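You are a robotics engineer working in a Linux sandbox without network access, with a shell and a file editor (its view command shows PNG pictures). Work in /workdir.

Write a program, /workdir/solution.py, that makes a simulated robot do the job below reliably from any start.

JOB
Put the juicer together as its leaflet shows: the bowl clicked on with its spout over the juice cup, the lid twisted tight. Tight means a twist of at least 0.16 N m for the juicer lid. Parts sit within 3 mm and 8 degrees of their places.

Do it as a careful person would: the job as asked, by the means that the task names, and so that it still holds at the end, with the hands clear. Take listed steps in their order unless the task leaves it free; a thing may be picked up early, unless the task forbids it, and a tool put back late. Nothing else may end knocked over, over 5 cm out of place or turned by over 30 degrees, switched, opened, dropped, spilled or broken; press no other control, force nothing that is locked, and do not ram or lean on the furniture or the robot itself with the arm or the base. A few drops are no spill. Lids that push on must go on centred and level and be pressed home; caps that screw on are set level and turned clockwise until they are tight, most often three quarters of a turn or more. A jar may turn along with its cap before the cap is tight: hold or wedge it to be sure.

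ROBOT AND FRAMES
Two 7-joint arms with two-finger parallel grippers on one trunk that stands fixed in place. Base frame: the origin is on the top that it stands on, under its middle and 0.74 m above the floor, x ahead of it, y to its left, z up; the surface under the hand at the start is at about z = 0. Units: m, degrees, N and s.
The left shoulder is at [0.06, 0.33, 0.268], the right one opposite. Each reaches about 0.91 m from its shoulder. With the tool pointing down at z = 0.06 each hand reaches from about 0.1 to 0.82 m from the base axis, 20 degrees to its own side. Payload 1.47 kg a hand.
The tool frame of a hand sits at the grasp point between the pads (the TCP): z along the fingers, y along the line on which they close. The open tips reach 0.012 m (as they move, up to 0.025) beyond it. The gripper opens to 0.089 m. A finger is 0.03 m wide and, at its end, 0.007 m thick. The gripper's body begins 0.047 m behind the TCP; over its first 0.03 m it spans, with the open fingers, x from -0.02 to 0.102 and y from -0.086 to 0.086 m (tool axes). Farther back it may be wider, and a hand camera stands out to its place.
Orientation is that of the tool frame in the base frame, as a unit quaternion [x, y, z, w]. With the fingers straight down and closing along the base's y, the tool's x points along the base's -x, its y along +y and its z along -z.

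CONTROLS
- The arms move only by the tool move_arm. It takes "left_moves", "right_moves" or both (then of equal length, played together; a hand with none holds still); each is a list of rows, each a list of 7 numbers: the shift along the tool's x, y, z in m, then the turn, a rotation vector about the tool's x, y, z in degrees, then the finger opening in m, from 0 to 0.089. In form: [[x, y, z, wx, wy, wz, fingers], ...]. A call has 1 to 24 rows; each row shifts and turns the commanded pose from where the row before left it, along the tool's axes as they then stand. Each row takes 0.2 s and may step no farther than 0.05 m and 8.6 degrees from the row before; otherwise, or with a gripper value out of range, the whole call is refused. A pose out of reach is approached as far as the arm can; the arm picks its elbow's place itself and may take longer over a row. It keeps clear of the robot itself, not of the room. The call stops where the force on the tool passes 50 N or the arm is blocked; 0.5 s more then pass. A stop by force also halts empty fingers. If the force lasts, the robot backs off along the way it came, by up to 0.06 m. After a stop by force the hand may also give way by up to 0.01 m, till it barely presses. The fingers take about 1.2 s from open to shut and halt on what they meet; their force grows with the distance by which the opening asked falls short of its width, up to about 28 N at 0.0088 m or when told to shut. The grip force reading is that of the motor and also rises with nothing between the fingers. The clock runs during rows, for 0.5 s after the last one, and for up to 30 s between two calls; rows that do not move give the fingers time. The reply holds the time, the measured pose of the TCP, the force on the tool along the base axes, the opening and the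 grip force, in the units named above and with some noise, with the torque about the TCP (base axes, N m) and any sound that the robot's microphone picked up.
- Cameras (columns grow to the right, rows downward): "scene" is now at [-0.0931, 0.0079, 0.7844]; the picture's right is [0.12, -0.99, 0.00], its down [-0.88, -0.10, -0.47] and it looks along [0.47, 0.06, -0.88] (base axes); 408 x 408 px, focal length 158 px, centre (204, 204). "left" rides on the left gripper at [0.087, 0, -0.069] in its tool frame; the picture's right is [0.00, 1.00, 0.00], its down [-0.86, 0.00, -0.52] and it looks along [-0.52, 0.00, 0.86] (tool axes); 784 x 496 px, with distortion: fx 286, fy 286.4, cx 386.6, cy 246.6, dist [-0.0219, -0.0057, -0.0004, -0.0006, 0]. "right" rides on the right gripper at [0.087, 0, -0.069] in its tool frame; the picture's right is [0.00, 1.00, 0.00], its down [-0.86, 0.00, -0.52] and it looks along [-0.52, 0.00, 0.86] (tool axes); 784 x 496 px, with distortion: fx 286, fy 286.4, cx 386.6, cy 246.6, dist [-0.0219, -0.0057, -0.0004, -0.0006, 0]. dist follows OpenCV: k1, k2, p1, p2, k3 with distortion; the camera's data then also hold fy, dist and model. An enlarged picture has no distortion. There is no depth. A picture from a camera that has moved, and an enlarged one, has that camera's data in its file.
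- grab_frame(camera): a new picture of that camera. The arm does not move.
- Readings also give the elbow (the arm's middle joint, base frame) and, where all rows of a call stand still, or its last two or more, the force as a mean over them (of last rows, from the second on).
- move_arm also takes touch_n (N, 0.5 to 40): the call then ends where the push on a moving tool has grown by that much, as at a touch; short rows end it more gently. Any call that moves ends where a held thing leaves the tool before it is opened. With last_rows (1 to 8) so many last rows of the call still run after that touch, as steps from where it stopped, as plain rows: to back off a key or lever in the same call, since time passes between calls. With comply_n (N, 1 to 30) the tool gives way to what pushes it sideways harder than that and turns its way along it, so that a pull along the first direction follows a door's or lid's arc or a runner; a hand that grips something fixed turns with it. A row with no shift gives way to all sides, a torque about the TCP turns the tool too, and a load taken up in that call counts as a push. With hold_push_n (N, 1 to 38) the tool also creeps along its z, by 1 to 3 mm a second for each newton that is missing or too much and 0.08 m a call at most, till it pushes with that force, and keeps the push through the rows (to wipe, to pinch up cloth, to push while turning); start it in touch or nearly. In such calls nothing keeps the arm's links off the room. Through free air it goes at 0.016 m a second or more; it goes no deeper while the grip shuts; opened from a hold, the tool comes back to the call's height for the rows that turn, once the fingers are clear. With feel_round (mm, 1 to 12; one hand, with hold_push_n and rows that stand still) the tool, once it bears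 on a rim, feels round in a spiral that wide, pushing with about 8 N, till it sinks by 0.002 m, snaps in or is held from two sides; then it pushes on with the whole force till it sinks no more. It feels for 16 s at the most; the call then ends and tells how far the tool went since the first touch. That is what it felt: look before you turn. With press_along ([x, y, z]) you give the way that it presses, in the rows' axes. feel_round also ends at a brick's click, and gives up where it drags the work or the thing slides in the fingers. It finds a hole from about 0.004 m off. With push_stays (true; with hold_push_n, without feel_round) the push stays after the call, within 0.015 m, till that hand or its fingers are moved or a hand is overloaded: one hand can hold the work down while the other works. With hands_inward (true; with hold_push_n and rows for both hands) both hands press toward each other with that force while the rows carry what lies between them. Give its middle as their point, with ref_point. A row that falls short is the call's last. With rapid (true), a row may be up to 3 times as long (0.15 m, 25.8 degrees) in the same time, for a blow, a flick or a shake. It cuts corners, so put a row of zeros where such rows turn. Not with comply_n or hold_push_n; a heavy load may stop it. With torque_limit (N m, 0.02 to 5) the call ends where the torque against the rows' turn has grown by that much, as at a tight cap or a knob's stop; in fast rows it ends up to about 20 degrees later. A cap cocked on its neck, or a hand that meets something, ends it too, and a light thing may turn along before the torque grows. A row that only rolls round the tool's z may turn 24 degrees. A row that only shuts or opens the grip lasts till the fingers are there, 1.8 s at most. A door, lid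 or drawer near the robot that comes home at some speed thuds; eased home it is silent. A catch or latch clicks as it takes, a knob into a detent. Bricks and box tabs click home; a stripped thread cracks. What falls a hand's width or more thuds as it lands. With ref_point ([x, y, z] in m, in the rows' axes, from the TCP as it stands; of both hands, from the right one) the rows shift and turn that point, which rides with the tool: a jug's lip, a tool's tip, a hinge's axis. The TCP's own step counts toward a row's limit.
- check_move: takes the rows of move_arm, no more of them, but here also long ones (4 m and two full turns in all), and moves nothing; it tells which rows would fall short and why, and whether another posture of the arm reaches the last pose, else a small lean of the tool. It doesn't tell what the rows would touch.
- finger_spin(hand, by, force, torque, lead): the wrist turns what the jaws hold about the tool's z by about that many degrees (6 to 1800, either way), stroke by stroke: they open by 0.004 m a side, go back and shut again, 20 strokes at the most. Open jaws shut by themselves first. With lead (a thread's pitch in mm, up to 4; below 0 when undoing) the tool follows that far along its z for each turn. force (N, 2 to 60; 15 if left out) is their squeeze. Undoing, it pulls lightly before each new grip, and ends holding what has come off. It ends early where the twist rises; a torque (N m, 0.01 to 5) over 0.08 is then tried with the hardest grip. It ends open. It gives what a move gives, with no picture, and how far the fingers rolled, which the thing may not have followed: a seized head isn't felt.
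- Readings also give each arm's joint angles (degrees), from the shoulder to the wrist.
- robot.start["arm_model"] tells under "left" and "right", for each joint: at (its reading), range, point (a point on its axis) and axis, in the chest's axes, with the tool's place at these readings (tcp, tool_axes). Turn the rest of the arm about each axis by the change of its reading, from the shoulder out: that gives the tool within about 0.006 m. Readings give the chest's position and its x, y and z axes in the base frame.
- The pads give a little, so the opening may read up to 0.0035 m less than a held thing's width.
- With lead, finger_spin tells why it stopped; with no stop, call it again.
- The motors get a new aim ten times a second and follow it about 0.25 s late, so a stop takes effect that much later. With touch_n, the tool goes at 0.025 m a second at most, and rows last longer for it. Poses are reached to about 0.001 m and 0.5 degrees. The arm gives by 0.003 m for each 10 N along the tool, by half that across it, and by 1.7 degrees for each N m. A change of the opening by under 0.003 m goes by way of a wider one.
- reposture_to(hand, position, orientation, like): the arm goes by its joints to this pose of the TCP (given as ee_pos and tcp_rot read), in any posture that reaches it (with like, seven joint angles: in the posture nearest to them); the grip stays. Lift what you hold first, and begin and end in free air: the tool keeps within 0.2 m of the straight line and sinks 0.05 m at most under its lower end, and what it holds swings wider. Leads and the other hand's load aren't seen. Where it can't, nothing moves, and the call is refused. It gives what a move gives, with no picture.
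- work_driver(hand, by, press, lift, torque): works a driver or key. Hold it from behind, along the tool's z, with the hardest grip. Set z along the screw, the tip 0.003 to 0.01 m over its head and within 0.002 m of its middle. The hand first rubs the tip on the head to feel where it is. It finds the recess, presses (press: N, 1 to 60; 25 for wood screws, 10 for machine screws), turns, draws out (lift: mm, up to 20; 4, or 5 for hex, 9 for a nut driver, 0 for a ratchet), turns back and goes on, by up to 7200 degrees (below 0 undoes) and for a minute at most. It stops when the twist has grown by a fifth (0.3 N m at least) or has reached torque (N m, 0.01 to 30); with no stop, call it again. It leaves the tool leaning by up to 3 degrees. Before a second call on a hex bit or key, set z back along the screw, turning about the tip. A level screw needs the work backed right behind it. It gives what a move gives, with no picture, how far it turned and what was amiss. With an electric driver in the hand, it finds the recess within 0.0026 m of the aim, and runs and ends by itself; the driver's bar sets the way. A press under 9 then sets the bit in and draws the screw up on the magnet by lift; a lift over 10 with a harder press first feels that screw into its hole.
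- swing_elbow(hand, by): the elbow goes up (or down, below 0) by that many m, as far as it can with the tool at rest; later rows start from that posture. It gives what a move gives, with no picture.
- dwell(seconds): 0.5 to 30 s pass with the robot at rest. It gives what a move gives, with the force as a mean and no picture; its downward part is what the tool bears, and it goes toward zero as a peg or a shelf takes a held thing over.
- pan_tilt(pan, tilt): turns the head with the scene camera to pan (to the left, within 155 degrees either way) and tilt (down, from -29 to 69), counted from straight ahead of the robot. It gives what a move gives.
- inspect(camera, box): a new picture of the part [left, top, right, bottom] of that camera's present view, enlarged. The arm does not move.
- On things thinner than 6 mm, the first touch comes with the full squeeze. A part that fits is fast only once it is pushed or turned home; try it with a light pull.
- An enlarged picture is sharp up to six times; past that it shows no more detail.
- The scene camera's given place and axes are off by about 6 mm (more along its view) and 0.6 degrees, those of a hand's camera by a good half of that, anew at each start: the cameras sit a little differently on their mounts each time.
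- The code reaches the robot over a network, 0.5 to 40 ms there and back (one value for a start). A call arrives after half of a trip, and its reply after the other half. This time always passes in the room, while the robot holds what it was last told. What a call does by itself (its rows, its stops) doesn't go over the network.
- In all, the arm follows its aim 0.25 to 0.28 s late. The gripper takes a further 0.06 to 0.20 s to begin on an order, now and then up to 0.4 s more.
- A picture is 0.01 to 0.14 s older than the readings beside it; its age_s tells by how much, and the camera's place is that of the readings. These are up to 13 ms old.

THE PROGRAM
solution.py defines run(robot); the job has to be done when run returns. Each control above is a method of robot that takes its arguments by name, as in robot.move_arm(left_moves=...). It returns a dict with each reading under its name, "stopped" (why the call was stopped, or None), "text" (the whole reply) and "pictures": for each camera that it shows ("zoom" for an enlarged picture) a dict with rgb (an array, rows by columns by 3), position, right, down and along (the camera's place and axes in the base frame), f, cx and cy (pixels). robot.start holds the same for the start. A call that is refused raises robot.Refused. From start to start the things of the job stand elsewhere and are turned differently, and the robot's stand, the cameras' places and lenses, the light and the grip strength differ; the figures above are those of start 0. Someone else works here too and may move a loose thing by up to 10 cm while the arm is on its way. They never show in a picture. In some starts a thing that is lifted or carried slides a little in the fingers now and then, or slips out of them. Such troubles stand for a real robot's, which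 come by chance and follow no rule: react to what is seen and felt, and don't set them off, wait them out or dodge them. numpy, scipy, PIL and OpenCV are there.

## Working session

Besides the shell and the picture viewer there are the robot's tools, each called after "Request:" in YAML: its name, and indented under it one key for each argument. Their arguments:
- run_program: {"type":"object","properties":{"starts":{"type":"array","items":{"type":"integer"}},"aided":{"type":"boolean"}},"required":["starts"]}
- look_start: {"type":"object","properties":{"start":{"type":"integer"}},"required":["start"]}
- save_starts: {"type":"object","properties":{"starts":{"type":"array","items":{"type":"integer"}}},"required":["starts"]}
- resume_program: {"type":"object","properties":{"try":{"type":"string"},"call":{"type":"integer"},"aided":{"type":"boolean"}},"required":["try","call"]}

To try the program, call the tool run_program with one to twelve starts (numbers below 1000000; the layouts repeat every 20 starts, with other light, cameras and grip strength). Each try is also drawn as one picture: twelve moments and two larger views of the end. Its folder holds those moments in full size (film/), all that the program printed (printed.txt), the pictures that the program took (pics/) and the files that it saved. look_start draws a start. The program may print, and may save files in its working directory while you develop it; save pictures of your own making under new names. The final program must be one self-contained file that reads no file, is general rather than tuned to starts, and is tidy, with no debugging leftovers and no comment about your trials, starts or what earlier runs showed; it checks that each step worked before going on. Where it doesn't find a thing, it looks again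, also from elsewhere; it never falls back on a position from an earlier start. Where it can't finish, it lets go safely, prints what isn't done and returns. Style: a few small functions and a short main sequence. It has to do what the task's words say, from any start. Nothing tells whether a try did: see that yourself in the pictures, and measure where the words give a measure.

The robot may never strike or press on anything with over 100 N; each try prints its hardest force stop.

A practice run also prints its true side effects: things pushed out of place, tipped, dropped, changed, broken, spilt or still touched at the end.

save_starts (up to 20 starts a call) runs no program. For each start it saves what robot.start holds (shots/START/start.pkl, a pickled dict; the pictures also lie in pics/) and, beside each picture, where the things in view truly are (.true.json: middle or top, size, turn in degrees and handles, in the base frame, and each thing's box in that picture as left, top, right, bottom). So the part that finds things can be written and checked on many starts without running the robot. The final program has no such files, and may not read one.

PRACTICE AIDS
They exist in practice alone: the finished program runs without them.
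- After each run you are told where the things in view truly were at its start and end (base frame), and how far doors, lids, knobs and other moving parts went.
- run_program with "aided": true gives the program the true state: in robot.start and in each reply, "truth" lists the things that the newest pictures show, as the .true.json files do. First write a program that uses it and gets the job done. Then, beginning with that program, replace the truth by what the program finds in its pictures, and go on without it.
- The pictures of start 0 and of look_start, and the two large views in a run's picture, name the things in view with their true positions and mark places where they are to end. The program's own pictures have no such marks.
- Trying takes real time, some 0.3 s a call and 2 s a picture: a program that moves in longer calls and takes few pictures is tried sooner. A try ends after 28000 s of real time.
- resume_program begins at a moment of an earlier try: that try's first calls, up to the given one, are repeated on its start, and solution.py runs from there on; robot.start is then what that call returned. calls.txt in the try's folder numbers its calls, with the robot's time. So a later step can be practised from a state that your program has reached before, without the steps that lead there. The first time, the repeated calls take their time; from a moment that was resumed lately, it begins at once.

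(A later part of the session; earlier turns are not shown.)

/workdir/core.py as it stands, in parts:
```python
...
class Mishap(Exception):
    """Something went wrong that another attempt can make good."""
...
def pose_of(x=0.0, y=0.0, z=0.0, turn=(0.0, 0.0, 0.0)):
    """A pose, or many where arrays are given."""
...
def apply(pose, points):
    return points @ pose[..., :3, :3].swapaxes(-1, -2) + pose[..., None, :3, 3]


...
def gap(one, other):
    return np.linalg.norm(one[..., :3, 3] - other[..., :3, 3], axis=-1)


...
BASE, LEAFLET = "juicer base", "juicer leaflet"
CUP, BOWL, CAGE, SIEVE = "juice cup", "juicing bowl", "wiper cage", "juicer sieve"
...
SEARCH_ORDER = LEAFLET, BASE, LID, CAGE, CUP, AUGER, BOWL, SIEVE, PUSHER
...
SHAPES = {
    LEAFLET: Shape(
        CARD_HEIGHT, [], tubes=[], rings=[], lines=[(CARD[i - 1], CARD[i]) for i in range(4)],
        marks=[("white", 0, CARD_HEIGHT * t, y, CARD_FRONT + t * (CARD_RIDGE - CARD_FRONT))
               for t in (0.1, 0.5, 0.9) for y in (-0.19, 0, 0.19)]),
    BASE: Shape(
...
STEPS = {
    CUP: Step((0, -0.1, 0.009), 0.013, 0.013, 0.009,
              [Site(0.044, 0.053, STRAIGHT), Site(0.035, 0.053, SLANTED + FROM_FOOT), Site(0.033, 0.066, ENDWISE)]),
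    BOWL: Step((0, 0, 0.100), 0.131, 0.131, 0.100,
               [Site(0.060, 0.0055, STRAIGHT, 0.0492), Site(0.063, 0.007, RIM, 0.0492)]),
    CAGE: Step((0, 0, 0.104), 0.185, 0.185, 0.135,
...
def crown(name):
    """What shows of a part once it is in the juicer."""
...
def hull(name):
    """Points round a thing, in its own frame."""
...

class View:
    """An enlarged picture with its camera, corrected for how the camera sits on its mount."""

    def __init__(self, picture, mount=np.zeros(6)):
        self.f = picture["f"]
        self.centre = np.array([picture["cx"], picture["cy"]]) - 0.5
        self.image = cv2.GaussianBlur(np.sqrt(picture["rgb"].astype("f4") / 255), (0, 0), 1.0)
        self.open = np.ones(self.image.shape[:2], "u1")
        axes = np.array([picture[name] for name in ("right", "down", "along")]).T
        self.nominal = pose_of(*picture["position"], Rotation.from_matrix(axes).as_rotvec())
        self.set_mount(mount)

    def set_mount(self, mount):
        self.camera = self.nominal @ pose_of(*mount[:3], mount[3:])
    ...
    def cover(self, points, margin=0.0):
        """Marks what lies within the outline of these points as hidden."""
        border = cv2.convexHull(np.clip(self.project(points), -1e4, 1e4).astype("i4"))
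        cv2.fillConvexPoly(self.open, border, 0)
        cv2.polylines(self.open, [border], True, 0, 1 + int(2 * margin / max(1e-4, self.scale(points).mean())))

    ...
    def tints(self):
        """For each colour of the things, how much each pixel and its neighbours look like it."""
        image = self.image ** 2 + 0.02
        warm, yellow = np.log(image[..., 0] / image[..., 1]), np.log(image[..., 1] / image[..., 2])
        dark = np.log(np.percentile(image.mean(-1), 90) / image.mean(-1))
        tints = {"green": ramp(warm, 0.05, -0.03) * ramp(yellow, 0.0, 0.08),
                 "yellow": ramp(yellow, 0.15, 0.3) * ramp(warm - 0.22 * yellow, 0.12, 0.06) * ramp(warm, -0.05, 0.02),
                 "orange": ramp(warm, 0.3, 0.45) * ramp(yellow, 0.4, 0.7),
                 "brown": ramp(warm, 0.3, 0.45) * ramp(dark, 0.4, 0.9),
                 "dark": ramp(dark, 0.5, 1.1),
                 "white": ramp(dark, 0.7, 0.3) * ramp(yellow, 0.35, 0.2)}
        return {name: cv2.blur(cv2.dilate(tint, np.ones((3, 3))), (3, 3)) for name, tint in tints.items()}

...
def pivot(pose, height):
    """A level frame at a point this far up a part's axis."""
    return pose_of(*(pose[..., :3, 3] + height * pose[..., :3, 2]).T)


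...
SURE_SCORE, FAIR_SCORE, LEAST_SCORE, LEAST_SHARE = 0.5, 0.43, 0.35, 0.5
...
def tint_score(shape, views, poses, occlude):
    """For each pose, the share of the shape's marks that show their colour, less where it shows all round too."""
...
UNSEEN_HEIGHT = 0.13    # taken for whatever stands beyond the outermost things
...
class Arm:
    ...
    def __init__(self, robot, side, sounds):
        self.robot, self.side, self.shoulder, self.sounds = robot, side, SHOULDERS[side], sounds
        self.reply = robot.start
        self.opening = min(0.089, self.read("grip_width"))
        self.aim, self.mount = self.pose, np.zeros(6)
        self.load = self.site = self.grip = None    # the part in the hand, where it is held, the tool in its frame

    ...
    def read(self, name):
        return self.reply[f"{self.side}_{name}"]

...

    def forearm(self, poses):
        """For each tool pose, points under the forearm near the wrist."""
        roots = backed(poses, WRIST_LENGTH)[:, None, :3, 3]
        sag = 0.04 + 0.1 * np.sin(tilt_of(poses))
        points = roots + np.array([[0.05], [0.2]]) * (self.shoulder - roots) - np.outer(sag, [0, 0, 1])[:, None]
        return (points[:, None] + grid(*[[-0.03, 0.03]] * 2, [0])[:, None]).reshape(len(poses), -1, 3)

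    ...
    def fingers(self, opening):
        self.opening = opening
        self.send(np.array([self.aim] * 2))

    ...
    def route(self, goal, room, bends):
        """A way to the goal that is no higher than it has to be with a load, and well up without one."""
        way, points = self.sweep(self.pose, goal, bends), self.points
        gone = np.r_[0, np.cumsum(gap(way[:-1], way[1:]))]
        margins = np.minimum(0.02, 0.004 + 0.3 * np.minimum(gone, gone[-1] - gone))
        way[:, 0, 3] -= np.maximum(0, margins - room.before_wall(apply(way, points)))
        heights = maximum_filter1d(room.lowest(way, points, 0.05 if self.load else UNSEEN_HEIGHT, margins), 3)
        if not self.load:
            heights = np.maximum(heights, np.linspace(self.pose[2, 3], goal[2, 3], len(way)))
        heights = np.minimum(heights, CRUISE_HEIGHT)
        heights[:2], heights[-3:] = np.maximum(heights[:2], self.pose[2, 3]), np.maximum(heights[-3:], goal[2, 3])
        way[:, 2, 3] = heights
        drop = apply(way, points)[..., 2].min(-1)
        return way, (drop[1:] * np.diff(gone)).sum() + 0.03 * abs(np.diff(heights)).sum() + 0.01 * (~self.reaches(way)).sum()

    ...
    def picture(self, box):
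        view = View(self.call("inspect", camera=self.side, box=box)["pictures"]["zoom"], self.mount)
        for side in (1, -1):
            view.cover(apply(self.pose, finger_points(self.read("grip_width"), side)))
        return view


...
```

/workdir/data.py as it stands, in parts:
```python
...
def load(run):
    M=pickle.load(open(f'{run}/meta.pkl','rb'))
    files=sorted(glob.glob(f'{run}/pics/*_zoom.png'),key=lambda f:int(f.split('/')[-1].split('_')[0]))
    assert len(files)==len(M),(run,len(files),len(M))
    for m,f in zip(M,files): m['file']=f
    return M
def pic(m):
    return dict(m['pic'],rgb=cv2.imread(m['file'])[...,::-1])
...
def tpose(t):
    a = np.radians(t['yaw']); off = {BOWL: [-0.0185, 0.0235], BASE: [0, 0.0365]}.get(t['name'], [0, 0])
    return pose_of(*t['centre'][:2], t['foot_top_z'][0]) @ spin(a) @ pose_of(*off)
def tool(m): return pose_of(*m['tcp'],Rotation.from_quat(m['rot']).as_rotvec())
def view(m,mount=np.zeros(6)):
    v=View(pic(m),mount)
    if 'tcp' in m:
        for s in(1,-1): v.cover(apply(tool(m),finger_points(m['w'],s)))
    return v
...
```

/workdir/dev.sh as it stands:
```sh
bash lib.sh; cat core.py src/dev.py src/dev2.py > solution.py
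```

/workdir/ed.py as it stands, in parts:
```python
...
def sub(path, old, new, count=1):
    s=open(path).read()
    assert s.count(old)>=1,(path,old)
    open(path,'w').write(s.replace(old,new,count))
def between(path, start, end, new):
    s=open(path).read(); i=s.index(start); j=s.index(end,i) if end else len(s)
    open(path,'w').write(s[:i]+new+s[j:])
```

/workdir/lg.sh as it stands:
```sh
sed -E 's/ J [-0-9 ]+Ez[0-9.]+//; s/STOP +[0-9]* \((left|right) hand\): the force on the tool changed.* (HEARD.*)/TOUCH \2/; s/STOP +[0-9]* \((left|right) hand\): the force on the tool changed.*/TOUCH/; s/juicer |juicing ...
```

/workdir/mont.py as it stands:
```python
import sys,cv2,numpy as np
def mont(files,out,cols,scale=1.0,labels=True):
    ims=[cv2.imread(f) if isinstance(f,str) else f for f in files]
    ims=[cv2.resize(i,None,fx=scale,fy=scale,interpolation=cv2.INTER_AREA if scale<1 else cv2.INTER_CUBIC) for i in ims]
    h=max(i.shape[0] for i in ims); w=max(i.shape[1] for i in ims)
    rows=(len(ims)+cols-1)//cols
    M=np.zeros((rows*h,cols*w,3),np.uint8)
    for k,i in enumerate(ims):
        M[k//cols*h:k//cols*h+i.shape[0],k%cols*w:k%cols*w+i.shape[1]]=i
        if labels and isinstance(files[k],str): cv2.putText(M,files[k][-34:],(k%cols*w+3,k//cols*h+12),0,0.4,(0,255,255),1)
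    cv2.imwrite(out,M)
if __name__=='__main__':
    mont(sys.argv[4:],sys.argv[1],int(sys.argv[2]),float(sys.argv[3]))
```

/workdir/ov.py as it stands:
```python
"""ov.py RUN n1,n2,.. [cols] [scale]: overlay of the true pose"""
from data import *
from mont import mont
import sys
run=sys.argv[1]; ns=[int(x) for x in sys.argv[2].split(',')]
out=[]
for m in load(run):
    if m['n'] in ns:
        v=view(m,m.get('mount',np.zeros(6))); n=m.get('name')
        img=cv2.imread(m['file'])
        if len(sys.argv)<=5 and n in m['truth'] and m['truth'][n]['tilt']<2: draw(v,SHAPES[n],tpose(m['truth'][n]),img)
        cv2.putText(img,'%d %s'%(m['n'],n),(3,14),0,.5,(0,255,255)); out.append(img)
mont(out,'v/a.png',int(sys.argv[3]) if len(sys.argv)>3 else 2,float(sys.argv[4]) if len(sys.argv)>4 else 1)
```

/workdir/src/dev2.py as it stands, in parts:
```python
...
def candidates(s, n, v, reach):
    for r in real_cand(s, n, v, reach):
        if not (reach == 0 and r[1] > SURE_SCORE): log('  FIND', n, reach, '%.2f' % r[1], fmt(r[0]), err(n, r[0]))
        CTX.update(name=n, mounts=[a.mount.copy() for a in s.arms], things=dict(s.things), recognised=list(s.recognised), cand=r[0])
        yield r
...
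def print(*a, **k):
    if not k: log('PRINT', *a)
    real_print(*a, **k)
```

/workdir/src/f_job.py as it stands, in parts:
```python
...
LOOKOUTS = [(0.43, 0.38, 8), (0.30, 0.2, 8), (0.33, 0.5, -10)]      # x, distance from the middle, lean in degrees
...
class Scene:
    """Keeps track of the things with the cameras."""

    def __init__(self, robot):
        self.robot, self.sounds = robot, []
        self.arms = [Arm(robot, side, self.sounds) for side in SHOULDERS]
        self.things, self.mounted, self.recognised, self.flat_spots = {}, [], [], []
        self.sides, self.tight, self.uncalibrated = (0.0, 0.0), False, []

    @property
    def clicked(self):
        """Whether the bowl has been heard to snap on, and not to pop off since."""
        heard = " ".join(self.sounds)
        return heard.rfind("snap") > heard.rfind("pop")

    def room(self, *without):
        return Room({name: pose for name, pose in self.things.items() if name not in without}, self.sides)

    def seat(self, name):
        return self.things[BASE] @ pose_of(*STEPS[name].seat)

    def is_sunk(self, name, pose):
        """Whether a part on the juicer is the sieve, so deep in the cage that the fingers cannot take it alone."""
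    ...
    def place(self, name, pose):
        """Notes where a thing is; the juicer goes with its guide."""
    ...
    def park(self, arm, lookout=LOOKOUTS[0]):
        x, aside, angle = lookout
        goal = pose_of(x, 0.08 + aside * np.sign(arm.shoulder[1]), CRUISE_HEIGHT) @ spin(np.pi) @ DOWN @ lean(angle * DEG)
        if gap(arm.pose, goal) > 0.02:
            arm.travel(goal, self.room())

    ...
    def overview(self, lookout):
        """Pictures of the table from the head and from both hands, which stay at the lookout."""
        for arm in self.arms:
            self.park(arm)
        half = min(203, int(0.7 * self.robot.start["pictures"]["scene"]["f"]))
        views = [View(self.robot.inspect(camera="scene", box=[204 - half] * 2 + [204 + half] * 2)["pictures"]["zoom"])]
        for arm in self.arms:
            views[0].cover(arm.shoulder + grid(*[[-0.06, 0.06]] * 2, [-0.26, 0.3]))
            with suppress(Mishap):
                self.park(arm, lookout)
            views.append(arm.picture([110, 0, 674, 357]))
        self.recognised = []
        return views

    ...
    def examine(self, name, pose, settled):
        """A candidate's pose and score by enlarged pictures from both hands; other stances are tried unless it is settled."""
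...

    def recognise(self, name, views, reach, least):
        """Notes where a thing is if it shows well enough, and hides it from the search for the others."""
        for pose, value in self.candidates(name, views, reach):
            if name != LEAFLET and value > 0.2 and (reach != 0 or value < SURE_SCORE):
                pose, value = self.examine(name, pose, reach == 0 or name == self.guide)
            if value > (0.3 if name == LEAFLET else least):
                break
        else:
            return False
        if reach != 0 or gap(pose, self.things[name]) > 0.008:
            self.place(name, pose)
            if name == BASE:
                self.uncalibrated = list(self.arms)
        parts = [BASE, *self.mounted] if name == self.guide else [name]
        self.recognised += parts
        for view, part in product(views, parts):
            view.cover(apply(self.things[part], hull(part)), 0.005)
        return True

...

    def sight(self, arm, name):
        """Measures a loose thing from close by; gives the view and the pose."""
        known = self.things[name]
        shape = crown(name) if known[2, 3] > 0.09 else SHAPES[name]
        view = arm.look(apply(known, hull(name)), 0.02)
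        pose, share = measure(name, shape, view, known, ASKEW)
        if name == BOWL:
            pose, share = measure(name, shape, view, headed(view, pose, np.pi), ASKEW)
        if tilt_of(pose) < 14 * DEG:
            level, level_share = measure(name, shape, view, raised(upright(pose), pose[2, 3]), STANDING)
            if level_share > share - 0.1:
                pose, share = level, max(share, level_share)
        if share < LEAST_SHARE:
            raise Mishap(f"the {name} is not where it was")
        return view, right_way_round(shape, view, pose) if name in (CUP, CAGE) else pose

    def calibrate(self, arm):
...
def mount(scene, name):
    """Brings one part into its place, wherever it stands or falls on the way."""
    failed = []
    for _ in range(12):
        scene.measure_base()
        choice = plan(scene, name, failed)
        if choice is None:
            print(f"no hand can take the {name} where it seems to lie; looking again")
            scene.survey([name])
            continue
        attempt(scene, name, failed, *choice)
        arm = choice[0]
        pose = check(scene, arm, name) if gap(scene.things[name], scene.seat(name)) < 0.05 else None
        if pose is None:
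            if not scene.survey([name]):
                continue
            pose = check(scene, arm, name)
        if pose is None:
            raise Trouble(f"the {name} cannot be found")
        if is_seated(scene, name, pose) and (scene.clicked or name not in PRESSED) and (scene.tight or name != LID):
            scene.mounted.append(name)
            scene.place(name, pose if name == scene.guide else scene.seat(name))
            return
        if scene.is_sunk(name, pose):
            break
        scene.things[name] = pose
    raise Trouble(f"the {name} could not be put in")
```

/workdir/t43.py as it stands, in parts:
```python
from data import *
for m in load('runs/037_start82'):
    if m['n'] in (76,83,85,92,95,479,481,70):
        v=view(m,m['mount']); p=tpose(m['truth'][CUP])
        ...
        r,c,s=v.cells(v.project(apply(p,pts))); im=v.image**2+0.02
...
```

```bash
cd /workdir; cat > e6.py <<'EOF'
from ed import *
sub(C, '''class View:
    """An enlarged picture with its camera, corrected for how the camera sits on its mount."""

    def __init__(self, picture, mount=np.zeros(6)):
        self.f = picture["f"]
''', '''WHITE = np.array([1.037, 1.0, 0.944])       # the colour of white things that the tints are reckoned for


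def white_balance(picture):
    """The gains that take a camera's colour cast out, judged by the whitest things in a wide picture."""
    pixels = cv2.blur(picture["rgb"].astype("f4") / 255, (3, 3)).reshape(-1, 3)
    pixels = pixels[pixels.max(1) < 0.97]
    white = np.median(pixels[pixels.min(1) >= np.percentile(pixels.min(1), 90)], 0)
    return (WHITE * white.mean() / white).astype("f4")


class View:
    """An enlarged picture with its camera, corrected for its colour cast and for how it sits on its mount."""

    def __init__(self, picture, gains, mount=np.zeros(6)):
        self.f, self.gains = picture["f"], gains
''')
sub(C, "image = self.image ** 2 + 0.02", "image = self.gains * self.image ** 2 + 0.02")
sub(A, '''        self.aim, self.mount = self.pose, np.zeros(6)
''', '''        self.aim, self.mount, self.gains = self.pose, np.zeros(6), white_balance(robot.start["pictures"][side])
''')
sub(A, '["pictures"]["zoom"], self.mount)', '["pictures"]["zoom"], self.gains, self.mount)')
sub(A, '''    def forearm(self, poses):''', '''    @property
    def floor(self):
        """How high to keep over the table: a load low, but over the trays' rims even if it slides to the finger tips."""
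        return max(0.028, 0.014 + min(self.site.z, SHAPES[self.load].height - self.site.z)) if self.load else UNSEEN_HEIGHT

    def forearm(self, poses):''')
sub(A, "0.05 if self.load else UNSEEN_HEIGHT, margins", "self.floor, margins")
sub(J, '''        half = min(203, int(0.7 * self.robot.start["pictures"]["scene"]["f"]))
        views = [View(self.robot.inspect(camera="scene", box=[204 - half] * 2 + [204 + half] * 2)["pictures"]["zoom"])]
''', '''            arm.fingers(0.089)
        wide = self.robot.start["pictures"]["scene"]
        half = min(203, int(0.7 * wide["f"]))
        picture = self.robot.inspect(camera="scene", box=[204 - half] * 2 + [204 + half] * 2)["pictures"]["zoom"]
        views = [View(picture, white_balance(wide))]
''')
sub(J, '''        self.sides, self.tight, self.uncalibrated = (0.0, 0.0), False, []
''', '''        self.sides, self.tight, self.uncalibrated, self.phantoms = (0.0, 0.0), False, [], []
''')
between(J, '    def recognise(self', '    def sight(self', '''    def hide(self, name, views):
        """Keeps a thing, or the juicer with its guide, from being taken for another."""
        parts = [BASE, *self.mounted] if name == self.guide else [name]
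        self.hidden += parts
        for view, part in product(views, parts):
            view.cover(apply(self.things[part], hull(part)), 0.005)

    def doubt(self, name):
        """Notes that a thing may only have seemed to be where it was found."""
        self.phantoms.append(pivot(self.things[name], SHAPES[name].height / 2))

    def recognise(self, name, views, reach, least):
        """Notes where a thing is if it shows well enough; tells whether it did."""
        for pose, value in self.candidates(name, views, reach):
            if name != LEAFLET and value > 0.2 and (reach != 0 or value < SURE_SCORE):
                pose, value = self.examine(name, pose, reach == 0 or name == self.guide)
            value -= sum(0.07 for phantom in self.phantoms if gap(phantom, pivot(pose, SHAPES[name].height / 2)) < 0.03)
            if value > (0.3 if name == LEAFLET else least):
                break
        else:
            return False
        if reach != 0 or gap(pose, self.things[name]) > 0.008:
            self.place(name, pose)
            if name == BASE:
                self.uncalibrated = list(self.arms)
        self.hide(name, views)
        return True

    def survey(self, needed):
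        """Finds the things anew, looking from other places too while a needed one is missing; gives the missing ones."""
        wanted = [self.guide if name == BASE else name for name in SEARCH_ORDER if name not in self.mounted]
        missing = [name for name in wanted if name in needed]
        for least, lookout in product((FAIR_SCORE, LEAST_SCORE), LOOKOUTS):
            views, unseen = self.overview(lookout), wanted
            for reach in (0, 0.17):
                unseen = [name for name in unseen if not self.recognise(name, views, reach, least if name in missing else FAIR_SCORE)]
            for name in set(unseen) - set(missing):
                self.hide(name, views)
            missing = [name for name in unseen if name in missing and not self.recognise(name, views, None, least)]
            if not missing:
                break
        for arm in self.arms:
            self.park(arm)
        return missing

''')
sub(J, 'self.recognised', 'self.hidden', 99)
sub(J, '''        if share < LEAST_SHARE:
            raise Mishap(f"the {name} is not where it was")
''', '''        if share < LEAST_SHARE:
            self.doubt(name)
            raise Mishap(f"the {name} is not where it was")
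''')
sub(J, '''looking again")
            scene.survey([name])
''', '''looking again")
            scene.doubt(name)
            scene.survey([name])
''')
sub(J, '''    failed = []
    for _ in range(12):
''', '''    failed, scene.phantoms = [], []
    for _ in range(12):
''')
sub('src/dev2.py', 's.recognised', 's.hidden')
sub('data.py', "def view(m,mount=np.zeros(6)):\n    v=View(pic(m),mount)", "def gains(m):\n    return white_balance(dict(rgb=cv2.imread(m['file'].rsplit('/',1)[0]+'/000_%s.png'%m['cam'])[...,::-1]))\ndef view(m,mount=np.zeros(6)):\n    v=View(pic(m),gains(m),mount)")
EOF
python e6.py; bash dev.sh; python t43.py; cat > t48.py <<'EOF'
from data import *
from multiprocessing import Pool
def one(run):
    try: M=load(run)
    except Exception: return []
    out=[]
    for m in M:
        n=m.get('name'); t=m['truth'].get(n)
        if 'see_on' in m['stack'] and t and t['tilt']<2 and gap(tpose(t),tpose(m['truth'][BASE])@pose_of(*STEPS[n].seat))<.006:
            v=view(m,m['mount']); a=tint_score(crown(n),[v],tpose(t)[None],True)[0]
            v=View(pic(m),np.ones(3,'f4'),m['mount']); v.open=view(m,m['mount']).open; b=tint_score(crown(n),[v],tpose(t)[None],True)[0]
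            out.append((n,a,b,run,m['n']))
    return out
if __name__=='__main__':
    with Pool(2) as P: R=sum(P.map(one,sorted(glob.glob('runs/03[3-7]*'))),[])
    for n in STEPS:
        r=[x for x in R if x[0]==n]
        if r: print(n,len(r),'new',np.percentile([x[1] for x in r],[0,5,50]).round(2),'old',np.percentile([x[2] for x in r],[0,5,50]).round(2),min(r,key=lambda x:x[1])[3:])
EOF
python t48.py
```

```text
70 [0.67] tint 0.95 warm 0.03 yel 0.53 halo [0.  0.  0.3 0.1 0.1 0.  0.  0.  0.  0. ]
76 [0.72] tint 1.0 warm 0.05 yel 0.83 halo [0. 0. 0. 0. 0. 0. 0. 0. 0. 0.]
83 [0.55] tint 1.0 warm 0.03 yel 0.81 halo [0.  0.  0.2 1.  0.  0.  0.  1.  0.  0. ]
85 [0.65] tint 1.0 warm 0.03 yel 0.81 halo [0. 0. 0. 1. 0. 0. 0. 0. 0. 0.]
92 [0.63] tint 0.94 warm 0.0 yel 0.53 halo [0.  0.  0.  1.  0.  0.  0.1 0.  0.  0. ]
95 [0.72] tint 0.99 warm -0.01 yel 0.47 halo [0. 0. 0. 0. 0. 0. 0. 0. 0. 0.]
479 [0.69] tint 0.98 warm -0.01 yel 0.48 halo [0.  0.  0.  0.  0.1 0.  0.  0.  0.  0. ]
481 [0.69] tint 0.98 warm -0.01 yel 0.48 halo [0.  0.  0.  0.  0.2 0.  0.  0.  0.  0. ]
juice cup 53 new [0.54 0.54 0.62] old [0.09 0.17 0.55] ('runs/033_start45', 68)
juicing bowl 49 new [0.19 0.43 0.71] old [0.2  0.43 0.71] ('runs/034_start64', 93)
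wiper cage 48 new [0.39 0.45 0.5 ] old [0.38 0.45 0.49] ('runs/033_start40', 119)
juicer sieve 52 new [0.43 0.47 0.54] old [0.43 0.47 0.54] ('runs/037_start70', 155)
auger 46 new [0.51 0.53 0.64] old [0.45 0.52 0.63] ('runs/034_start69', 174)
juicer lid 46 new [0.46 0.49 0.6 ] old [0.35 0.52 0.6 ] ('runs/033_start40', 313)
pusher 44 new [0.48 0.75 0.91] old [0.48 0.75 0.91] ('runs/037_start74', 485)
```

```bash
cd /workdir; cat >> t48.py <<'EOF'
    print(sorted([(round(float(x[1]),2),x[3][5:],x[4]) for x in R if x[0]==BOWL])[:6])
EOF
python t48.py | tail -1; W=150 bash lg.sh runs/034_start64 | grep -E "^(9[0-9]) |ON bowl" | head; python ov.py runs/034_start64 93 1 0.8
```

```text
[(0.19, '034_start64', 93), (0.41, '035_start68', 97), (0.43, '035_start66', 99), (0.44, '033_start46', 94), (0.5, '034_start67', 106), (0.5, '035_start107', 108)]
90 167s l let_go>fingers (334.0 256.5 185.7 y-170 t0.2) F [0.4, 0.0, 0.2] Tz -0.01 w10.7  
91 168s l let_go>fingers (334.0 256.5 185.6 y-170 t0.2) F [0.2, -0.5, -0.2] Tz 0.0 w21.9  
92 169s l let_go (332.8 255.7 243.3 y-170 t0.3) F [0.4, -0.1, 0.6] Tz -0.01 w21.9  
  ON bowl False [0.74] 0.87 3
94 171s l check>see_on_juicer>travel (340.3 205.8 253.4 y156 t0.5) F [0.1, 0.6, 0.1] Tz 0.0 w21.9  
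  ON bowl ('(-0.2 -0.4 -0.7 y2 t0.3)', 'd(0.6 0.1 -0.7) dy0.6 Tt0', True) [0.84] 0.85 3
97 175s l pick>travel (468.3 479.3 158.1 y178 t0.4) F [0.1, -0.5, -0.2] Tz 0.01 w30.7  
99 177s l pick (463.6 483.5 158.9 y177 t0.5) F [0.8, -0.6, -0.5] Tz 0.0 w30.7  
```

View /workdir/v/a.png

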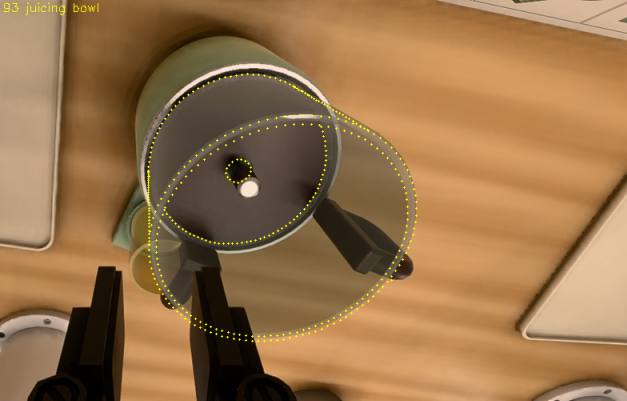

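```bash
cd /workdir && bash dev.sh && wc -l solution.py core.py src/*.py && python -c "import ast;ast.parse(open('solution.py').read())" && ls runs | tail -15
```

```text
  1646 solution.py
  1540 core.py
   109 src/a_geom.py
    53 src/aided.py
   167 src/b_parts.py
   203 src/c_vision.py
   205 src/d_find.py
    57 src/dev.py
    49 src/dev2.py
    18 src/dev3.py
   266 src/e_arm.py
   570 src/f_job.py
    20 src/z_main.py
  4903 total
035_start87
036_start60
036_start63
037_start57
037_start70
037_start71
037_start73
037_start74
037_start75
037_start76
037_start78
037_start79
037_start80
037_start81
037_start82
```

```bash
cd /workdir && cat src/a_geom.py src/b_parts.py
```

```text
"""Puts the juicer together in the leaflet's order, guided by the hand cameras and by touch.

Lengths are in m and angles in radians. A pose is a 4 x 4 matrix in the robot's base frame.
A part's frame lies in the middle of its foot, with z up its axis.
"""
from contextlib import suppress
from dataclasses import dataclass, replace
from functools import cached_property
from itertools import product

import cv2
import numpy as np
from scipy.ndimage import maximum_filter1d
from scipy.spatial.transform import Rotation, Slerp

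DEG = np.pi / 180


class Mishap(Exception):
    """Something went wrong that another attempt can make good."""


class Trouble(Exception):
    """The job cannot be finished."""


# ---------------------------------------------------------------- poses

def pose_of(x=0.0, y=0.0, z=0.0, turn=(0.0, 0.0, 0.0)):
    """A pose, or many where arrays are given."""
    turn = Rotation.from_rotvec(np.array(turn, float)).as_matrix()
    pose = np.zeros(np.broadcast(x, y, z, turn[..., 0, 0]).shape + (4, 4))
    pose[..., :3, :3] = turn
    pose[..., 0, 3], pose[..., 1, 3], pose[..., 2, 3], pose[..., 3, 3] = x, y, z, 1
    return pose


def spin(angle):
    return pose_of(turn=np.multiply.outer(angle, [0, 0, 1]))


def lean(angle):
    return pose_of(turn=np.multiply.outer(angle, [0, 1, 0]))


def raised(pose, by):
    return pose_of(z=by) @ pose


def backed(pose, by):
    """A tool pose drawn back along the fingers."""
    return pose @ pose_of(z=-by)


def apply(pose, points):
    return points @ pose[..., :3, :3].swapaxes(-1, -2) + pose[..., None, :3, 3]


def turn_of(pose):
    return Rotation.from_matrix(pose[:3, :3]).as_rotvec()


def yaw_of(pose):
    return np.arctan2(pose[..., 1, 0] - pose[..., 0, 1], pose[..., 0, 0] + pose[..., 1, 1])


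def upright(pose):
    """The same place and heading, standing straight on the table."""
    return pose_of(*pose[:2, 3]) @ spin(yaw_of(pose))


def facing(pose, heading):
    return pose @ spin(heading - yaw_of(pose))


def tilt_of(pose):
    return np.arccos(np.clip(pose[..., 2, 2], -1, 1))


def gap(one, other):
    return np.linalg.norm(one[..., :3, 3] - other[..., :3, 3], axis=-1)


def unit(vectors):
    return vectors / (np.linalg.norm(vectors, axis=-1, keepdims=True) + 1e-12)


def ramp(values, low, high):
    return np.clip((values - low) / (high - low), 0, 1)


def wrap(angle):
    return (angle + np.pi) % (2 * np.pi) - np.pi


def grid(*axes):
    return np.stack(np.meshgrid(*axes), -1).reshape(-1, len(axes))


def span(reach, step):
    return np.arange(-reach, reach + 1e-9, step)


inv = np.linalg.inv
DOWN = lean(np.pi)
TURNS = spin(np.arange(0, 360, 10) * DEG)
RANDOM = np.random.default_rng(0)


# ---------------------------------------------------------------- the things

@dataclass
class Shape:
    """What a thing looks like, in its own frame."""
    height: float
    bulk: list          # cylinders (x, y, radius, top) to keep clear of
    tubes: list         # opaque tubes round the axis (outer radius, inner radius, bottom, top)
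    rings: list         # level circles (radius, z[, y])
    rods: list = ()     # round walls (from, to, radius, radius), seen as two straight edges
    lines: list = ()    # straight edges (from, to)
    marks: list = ()    # circles (colour, radius, z[, y[, x]]) that show the thing's colours
    lying: float = 0.0  # the tilt of its axis where it lies on its side


@dataclass
class Site:
    """A place where the fingers can close on a part."""
    z: float            # how far up the part the finger tips lie
    width: float
    leans: tuple        # angles between the fingers and the part's axis, in degrees, 0 from its top; none: by its ends
    wall: float = 0.0   # how far from the axis the pads meet on a wall; 0 for a grip across the middle

    @property
    def opening(self):
        return min(self.width + 0.025, 0.089)


@dataclass
class Step:
    """Where a part goes, in the frame of the juicer's base, and how it is held."""
    seat: tuple         # the place of its foot in the end
    top: float          # height of the juicer that its foot has to pass over
    gate: float         # height of its foot at the narrowest opening on its way down
    rest: float         # height that its foot has to come down to while it is held
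    sites: list         # it is put in by the first; the others serve to fetch it and stand it up


BASE, LEAFLET = "juicer base", "juicer leaflet"
CUP, BOWL, CAGE, SIEVE = "juice cup", "juicing bowl", "wiper cage", "juicer sieve"
AUGER, LID, PUSHER = "auger", "juicer lid", "pusher"

SEARCH_ORDER = LEAFLET, BASE, LID, CAGE, CUP, AUGER, BOWL, SIEVE, PUSHER

CARD_FRONT, CARD_RIDGE, CARD_BACK, CARD_SIDE, CARD_HEIGHT = -0.0965, 0.049, 0.0965, 0.21, 0.263
CARD = [(CARD_FRONT, CARD_SIDE, 0), (CARD_RIDGE, CARD_SIDE, CARD_HEIGHT),
        (CARD_RIDGE, -CARD_SIDE, CARD_HEIGHT), (CARD_FRONT, -CARD_SIDE, 0)]

PLATE = [(0.0354, -0.06, 0.0082), (0.0354, -0.1354, 0.0082), (-0.0354, -0.1354, 0.0082), (-0.0354, -0.06, 0.0082)]

# The bowl's spout and handle, as rods (from, to, radius).
FITTINGS = [((0, -0.063, 0.0188), (0, -0.087, 0.0172), 0.009), ((0.082, 0, 0.03), (0.082, 0, 0.05), 0.006),
            ((0.06, 0, 0.064), (0.077, 0, 0.0585), 0.006), ((0.06, 0, 0.016), (0.077, 0, 0.0215), 0.006),
            ((0.055, 0, 0.015), (0.055, 0, 0.062), 0.007), ((0, -0.087, 0.0172), (0, -0.097, 0.0115), 0.009)]

SHAPES = {
    LEAFLET: Shape(
        CARD_HEIGHT, [], tubes=[], rings=[], lines=[(CARD[i - 1], CARD[i]) for i in range(4)],
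        marks=[("white", 0, CARD_HEIGHT * t, y, CARD_FRONT + t * (CARD_RIDGE - CARD_FRONT))
               for t in (0.1, 0.5, 0.9) for y in (-0.19, 0, 0.19)]),
    BASE: Shape(
        0.131, [(0, 0, 0.063, 0.106), (0, 0, 0.007, 0.131), (0, -0.1, 0.045, 0.013)],
        tubes=[(0.063, 0, 0, 0.016), (0.061, 0, 0, 0.06), (0.0585, 0, 0, 0.09), (0.0566, 0.052, 0, 0.1035), (0.0566, 0, 0, 0.1)],
        rings=[(0.0566, 0.1053), (0.0546, 0.1053), (0.0526, 0.1038), (0.0521, 0.1006), (0.0047, 0.131), (0.0061, 0.1298),
               (0.063, 0.0155), (0.0293, 0.0128, -0.1), (0.0317, 0.013, -0.1)],
        lines=list(zip(PLATE, PLATE[1:])),
        marks=[("green", 0.045, 0.105), ("green", 0.063, 0.03), ("green", 0.028, 0.013, -0.1), ("green", 0.015, 0.01, -0.1)]),
    CUP: Shape(
        0.066, [(0, 0, 0.027, 0.066)],
        tubes=[(0.027, 0, 0, 0.065)],
        rings=[(0.027, 0.066), (0.024, 0.066), (0.027, 0.001)],
        rods=[((0, 0, 0), (0, 0, 0.066), 0.027, 0.027)],
        marks=[("yellow", 0.027, 0.02), ("yellow", 0.027, 0.045), ("yellow", 0.02, 0.066), ("yellow", 0.02, 0)],
        lying=90 * DEG),
    BOWL: Shape(
        0.085, [(0, 0, 0.053, 0.085), (0.062, 0, 0.011, 0.075), (0.079, 0, 0.011, 0.075),
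                (0, -0.065, 0.014, 0.035), (0, -0.088, 0.012, 0.03)],
        tubes=[(0.052, 0.049, 0, 0.085), (0.052, 0.007, 0, 0.003)],
        rings=[(0.052, 0.085), (0.049, 0.085), (0.052, 0.0), (0.049, 0.004), (0.007, 0.003)],
        rods=[((0, 0, 0), (0, 0, 0.085), 0.052, 0.052), *((*ends, radius, radius) for *ends, radius in FITTINGS[:3])],
        marks=[("dark", 0.03, 0.004), ("dark", 0.003, 0.019, -0.07), ("dark", 0.003, 0.015, -0.086),
               ("dark", 0.002, 0.062, 0, 0.068), ("dark", 0.002, 0.04, 0, 0.082)],
        lying=90 * DEG),
    CAGE: Shape(
        0.076, [(0, 0, 0.048, 0.076)],
        tubes=[(0.048, 0.0445, 0.065, 0.076), (0.048, 0.0445, 0, 0.008)],
        rings=[(radius, z) for radius in (0.048, 0.0445) for z in (0.001, 0.008, 0.065, 0.076)],
        marks=[("orange", radius, z) for radius in (0.048, 0.0445) for z in (0.004, 0.07)],
        lying=90 * DEG),
    SIEVE: Shape(
        0.078, [(0, 0, 0.0435, 0.078)],
        tubes=[(0.0435, 0.04, 0.069, 0.078), (0.030, 0.026, 0, 0.008), (0.031, 0.028, 0.012, 0.025),
               (0.035, 0.0315, 0.03, 0.045), (0.039, 0.0355, 0.05, 0.064)],
        rings=[(0.0435, 0.078), (0.040, 0.078), (0.0435, 0.069), (0.0403, 0.069), (0.030, 0.0), (0.026, 0.0), (0.0268, 0.009)],
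        rods=[((0, 0, 0.006), (0, 0, 0.069), 0.029, 0.0415)],
        marks=[("dark", 0.0435, 0.073), ("dark", 0.04, 0.073), ("dark", 0.030, 0.003), ("dark", 0.026, 0.003)],
        lying=79 * DEG),
    AUGER: Shape(
        0.078, [(0, 0, 0.027, 0.065), (0, 0, 0.009, 0.078)],
        tubes=[(0.020, 0, 0, 0.064), (0.027, 0, 0.052, 0.057), (0.009, 0, 0, 0.0765)],
        rings=[(0.0079, 0.078), (0.009, 0.0768), (0.020, 0.0643), (0.027, 0.0575), (0.0212, 0.0)],
        rods=[((0, 0, 0.064), (0, 0, 0.078), 0.009, 0.009), ((0, 0, 0), (0, 0, 0.056), 0.0215, 0.0265)],
        marks=[("brown", 0.023, 0.061), ("brown", 0.024, 0.035), ("brown", 0.022, 0.015), ("brown", 0.015, 0)],
        lying=84 * DEG),
    LID: Shape(
        0.074, [(0, 0, 0.056, 0.016), (0, 0, 0.023, 0.074)],
        tubes=[(0.056, 0, 0, 0.0135), (0.023, 0, 0, 0.073)],
        rings=[(0.023, 0.074), (0.020, 0.0735), (0.056, 0.0145), (0.056, 0.0)],
        rods=[((0, 0, 0.016), (0, 0, 0.074), 0.023, 0.023)],
        marks=[("green", 0.05, 0.015), ("green", 0.035, 0.015), ("green", 0.023, 0.06), ("green", 0.048, 0)],
        lying=119 * DEG),
    PUSHER: Shape(
        0.076, [(0, 0, 0.0245, 0.076)],
        tubes=[(0.019, 0, 0.002, 0.06), (0.0245, 0, 0.0605, 0.073)],
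        rings=[(0.0245, 0.073), (0.0215, 0.076), (0.0245, 0.0605), (0.019, 0.002)],
        rods=[((0, 0, 0), (0, 0, 0.06), 0.019, 0.019), ((0, 0, 0.06), (0, 0, 0.073), 0.0245, 0.0245)],
        marks=[("dark", 0.018, 0.076), ("dark", 0.019, 0.04), ("dark", 0.019, 0.015), ("dark", 0.013, 0)],
        lying=85 * DEG),
}

STRAIGHT, SLANTED, FROM_FOOT = (0, 10), (30, 40, 50, 60, 75, 90), (110, 125, 135, 150)
RIM, FOOT_RIM, ENDWISE = (35, 45, 55), (125, 135, 145), ()

STEPS = {
    CUP: Step((0, -0.1, 0.009), 0.013, 0.013, 0.009,
              [Site(0.044, 0.053, STRAIGHT), Site(0.035, 0.053, SLANTED + FROM_FOOT), Site(0.033, 0.066, ENDWISE)]),
    BOWL: Step((0, 0, 0.100), 0.131, 0.131, 0.100,
               [Site(0.060, 0.0055, STRAIGHT, 0.0492), Site(0.063, 0.007, RIM, 0.0492)]),
    CAGE: Step((0, 0, 0.104), 0.185, 0.185, 0.135,
               [Site(0.062, 0.006, STRAIGHT, 0.0452), Site(0.059, 0.006, RIM, 0.0452), Site(0.016, 0.006, FOOT_RIM, 0.0452)]),
    SIEVE: Step((0, 0, 0.104), 0.185, 0.185, 0.135,
                [Site(0.065, 0.006, STRAIGHT, 0.0407), Site(0.062, 0.006, RIM, 0.0407), Site(0.013, 0.007, FOOT_RIM, 0.028)]),
    AUGER: Step((0, 0, 0.104), 0.185, 0.131, 0.104,
                [Site(0.067, 0.0175, STRAIGHT), Site(0.05, 0.052, SLANTED), Site(0.02, 0.047, FROM_FOOT),
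                 Site(0.039, 0.078, ENDWISE)]),
    LID: Step((0, 0, 0.173), 0.185, 0.185, 0.177,
              [Site(0.039, 0.046, STRAIGHT), Site(0.052, 0.046, SLANTED), Site(0.010, 0.005, FOOT_RIM, 0.0545)]),
    PUSHER: Step((0, 0, 0.187), 0.247, 0.247, 0.187,
                 [Site(0.062, 0.048, STRAIGHT), Site(0.066, 0.048, SLANTED), Site(0.018, 0.038, FROM_FOOT),
                  Site(0.038, 0.076, ENDWISE)]),
}


def crown(name):
    """What shows of a part once it is in the juicer."""
    shape = SHAPES[name]
    if name not in (CAGE, AUGER, PUSHER):
        return shape
    return replace(shape, rods=(), rings=[ring for ring in shape.rings if ring[1] > 0.055],
                   marks=[mark for mark in shape.marks if mark[2] > 0.055])


def held(name):
    """What shows of a part in the fingers, where the bowl's clear wall hides nothing."""
    shape = SHAPES[name]
    return replace(shape, tubes=shape.tubes[1:]) if name == BOWL else shape


def hull(name):
    """Points round a thing, in its own frame."""
    if name == LEAFLET:
        return np.array([*CARD, (CARD_BACK, CARD_SIDE, 0), (CARD_BACK, -CARD_SIDE, 0)])
    around = [(np.cos(angle), np.sin(angle)) for angle in np.arange(0, 360, 20) * DEG]
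    points = [(radius * c, radius * s, z) for radius, _, *ends in SHAPES[name].tubes for z in ends for c, s in around]
    points += [(x + radius * c, y + radius * s, z)
               for x, y, radius, top in SHAPES[name].bulk if x or y for z in (0, top) for c, s in around[::3]]
    return np.array(points)
```

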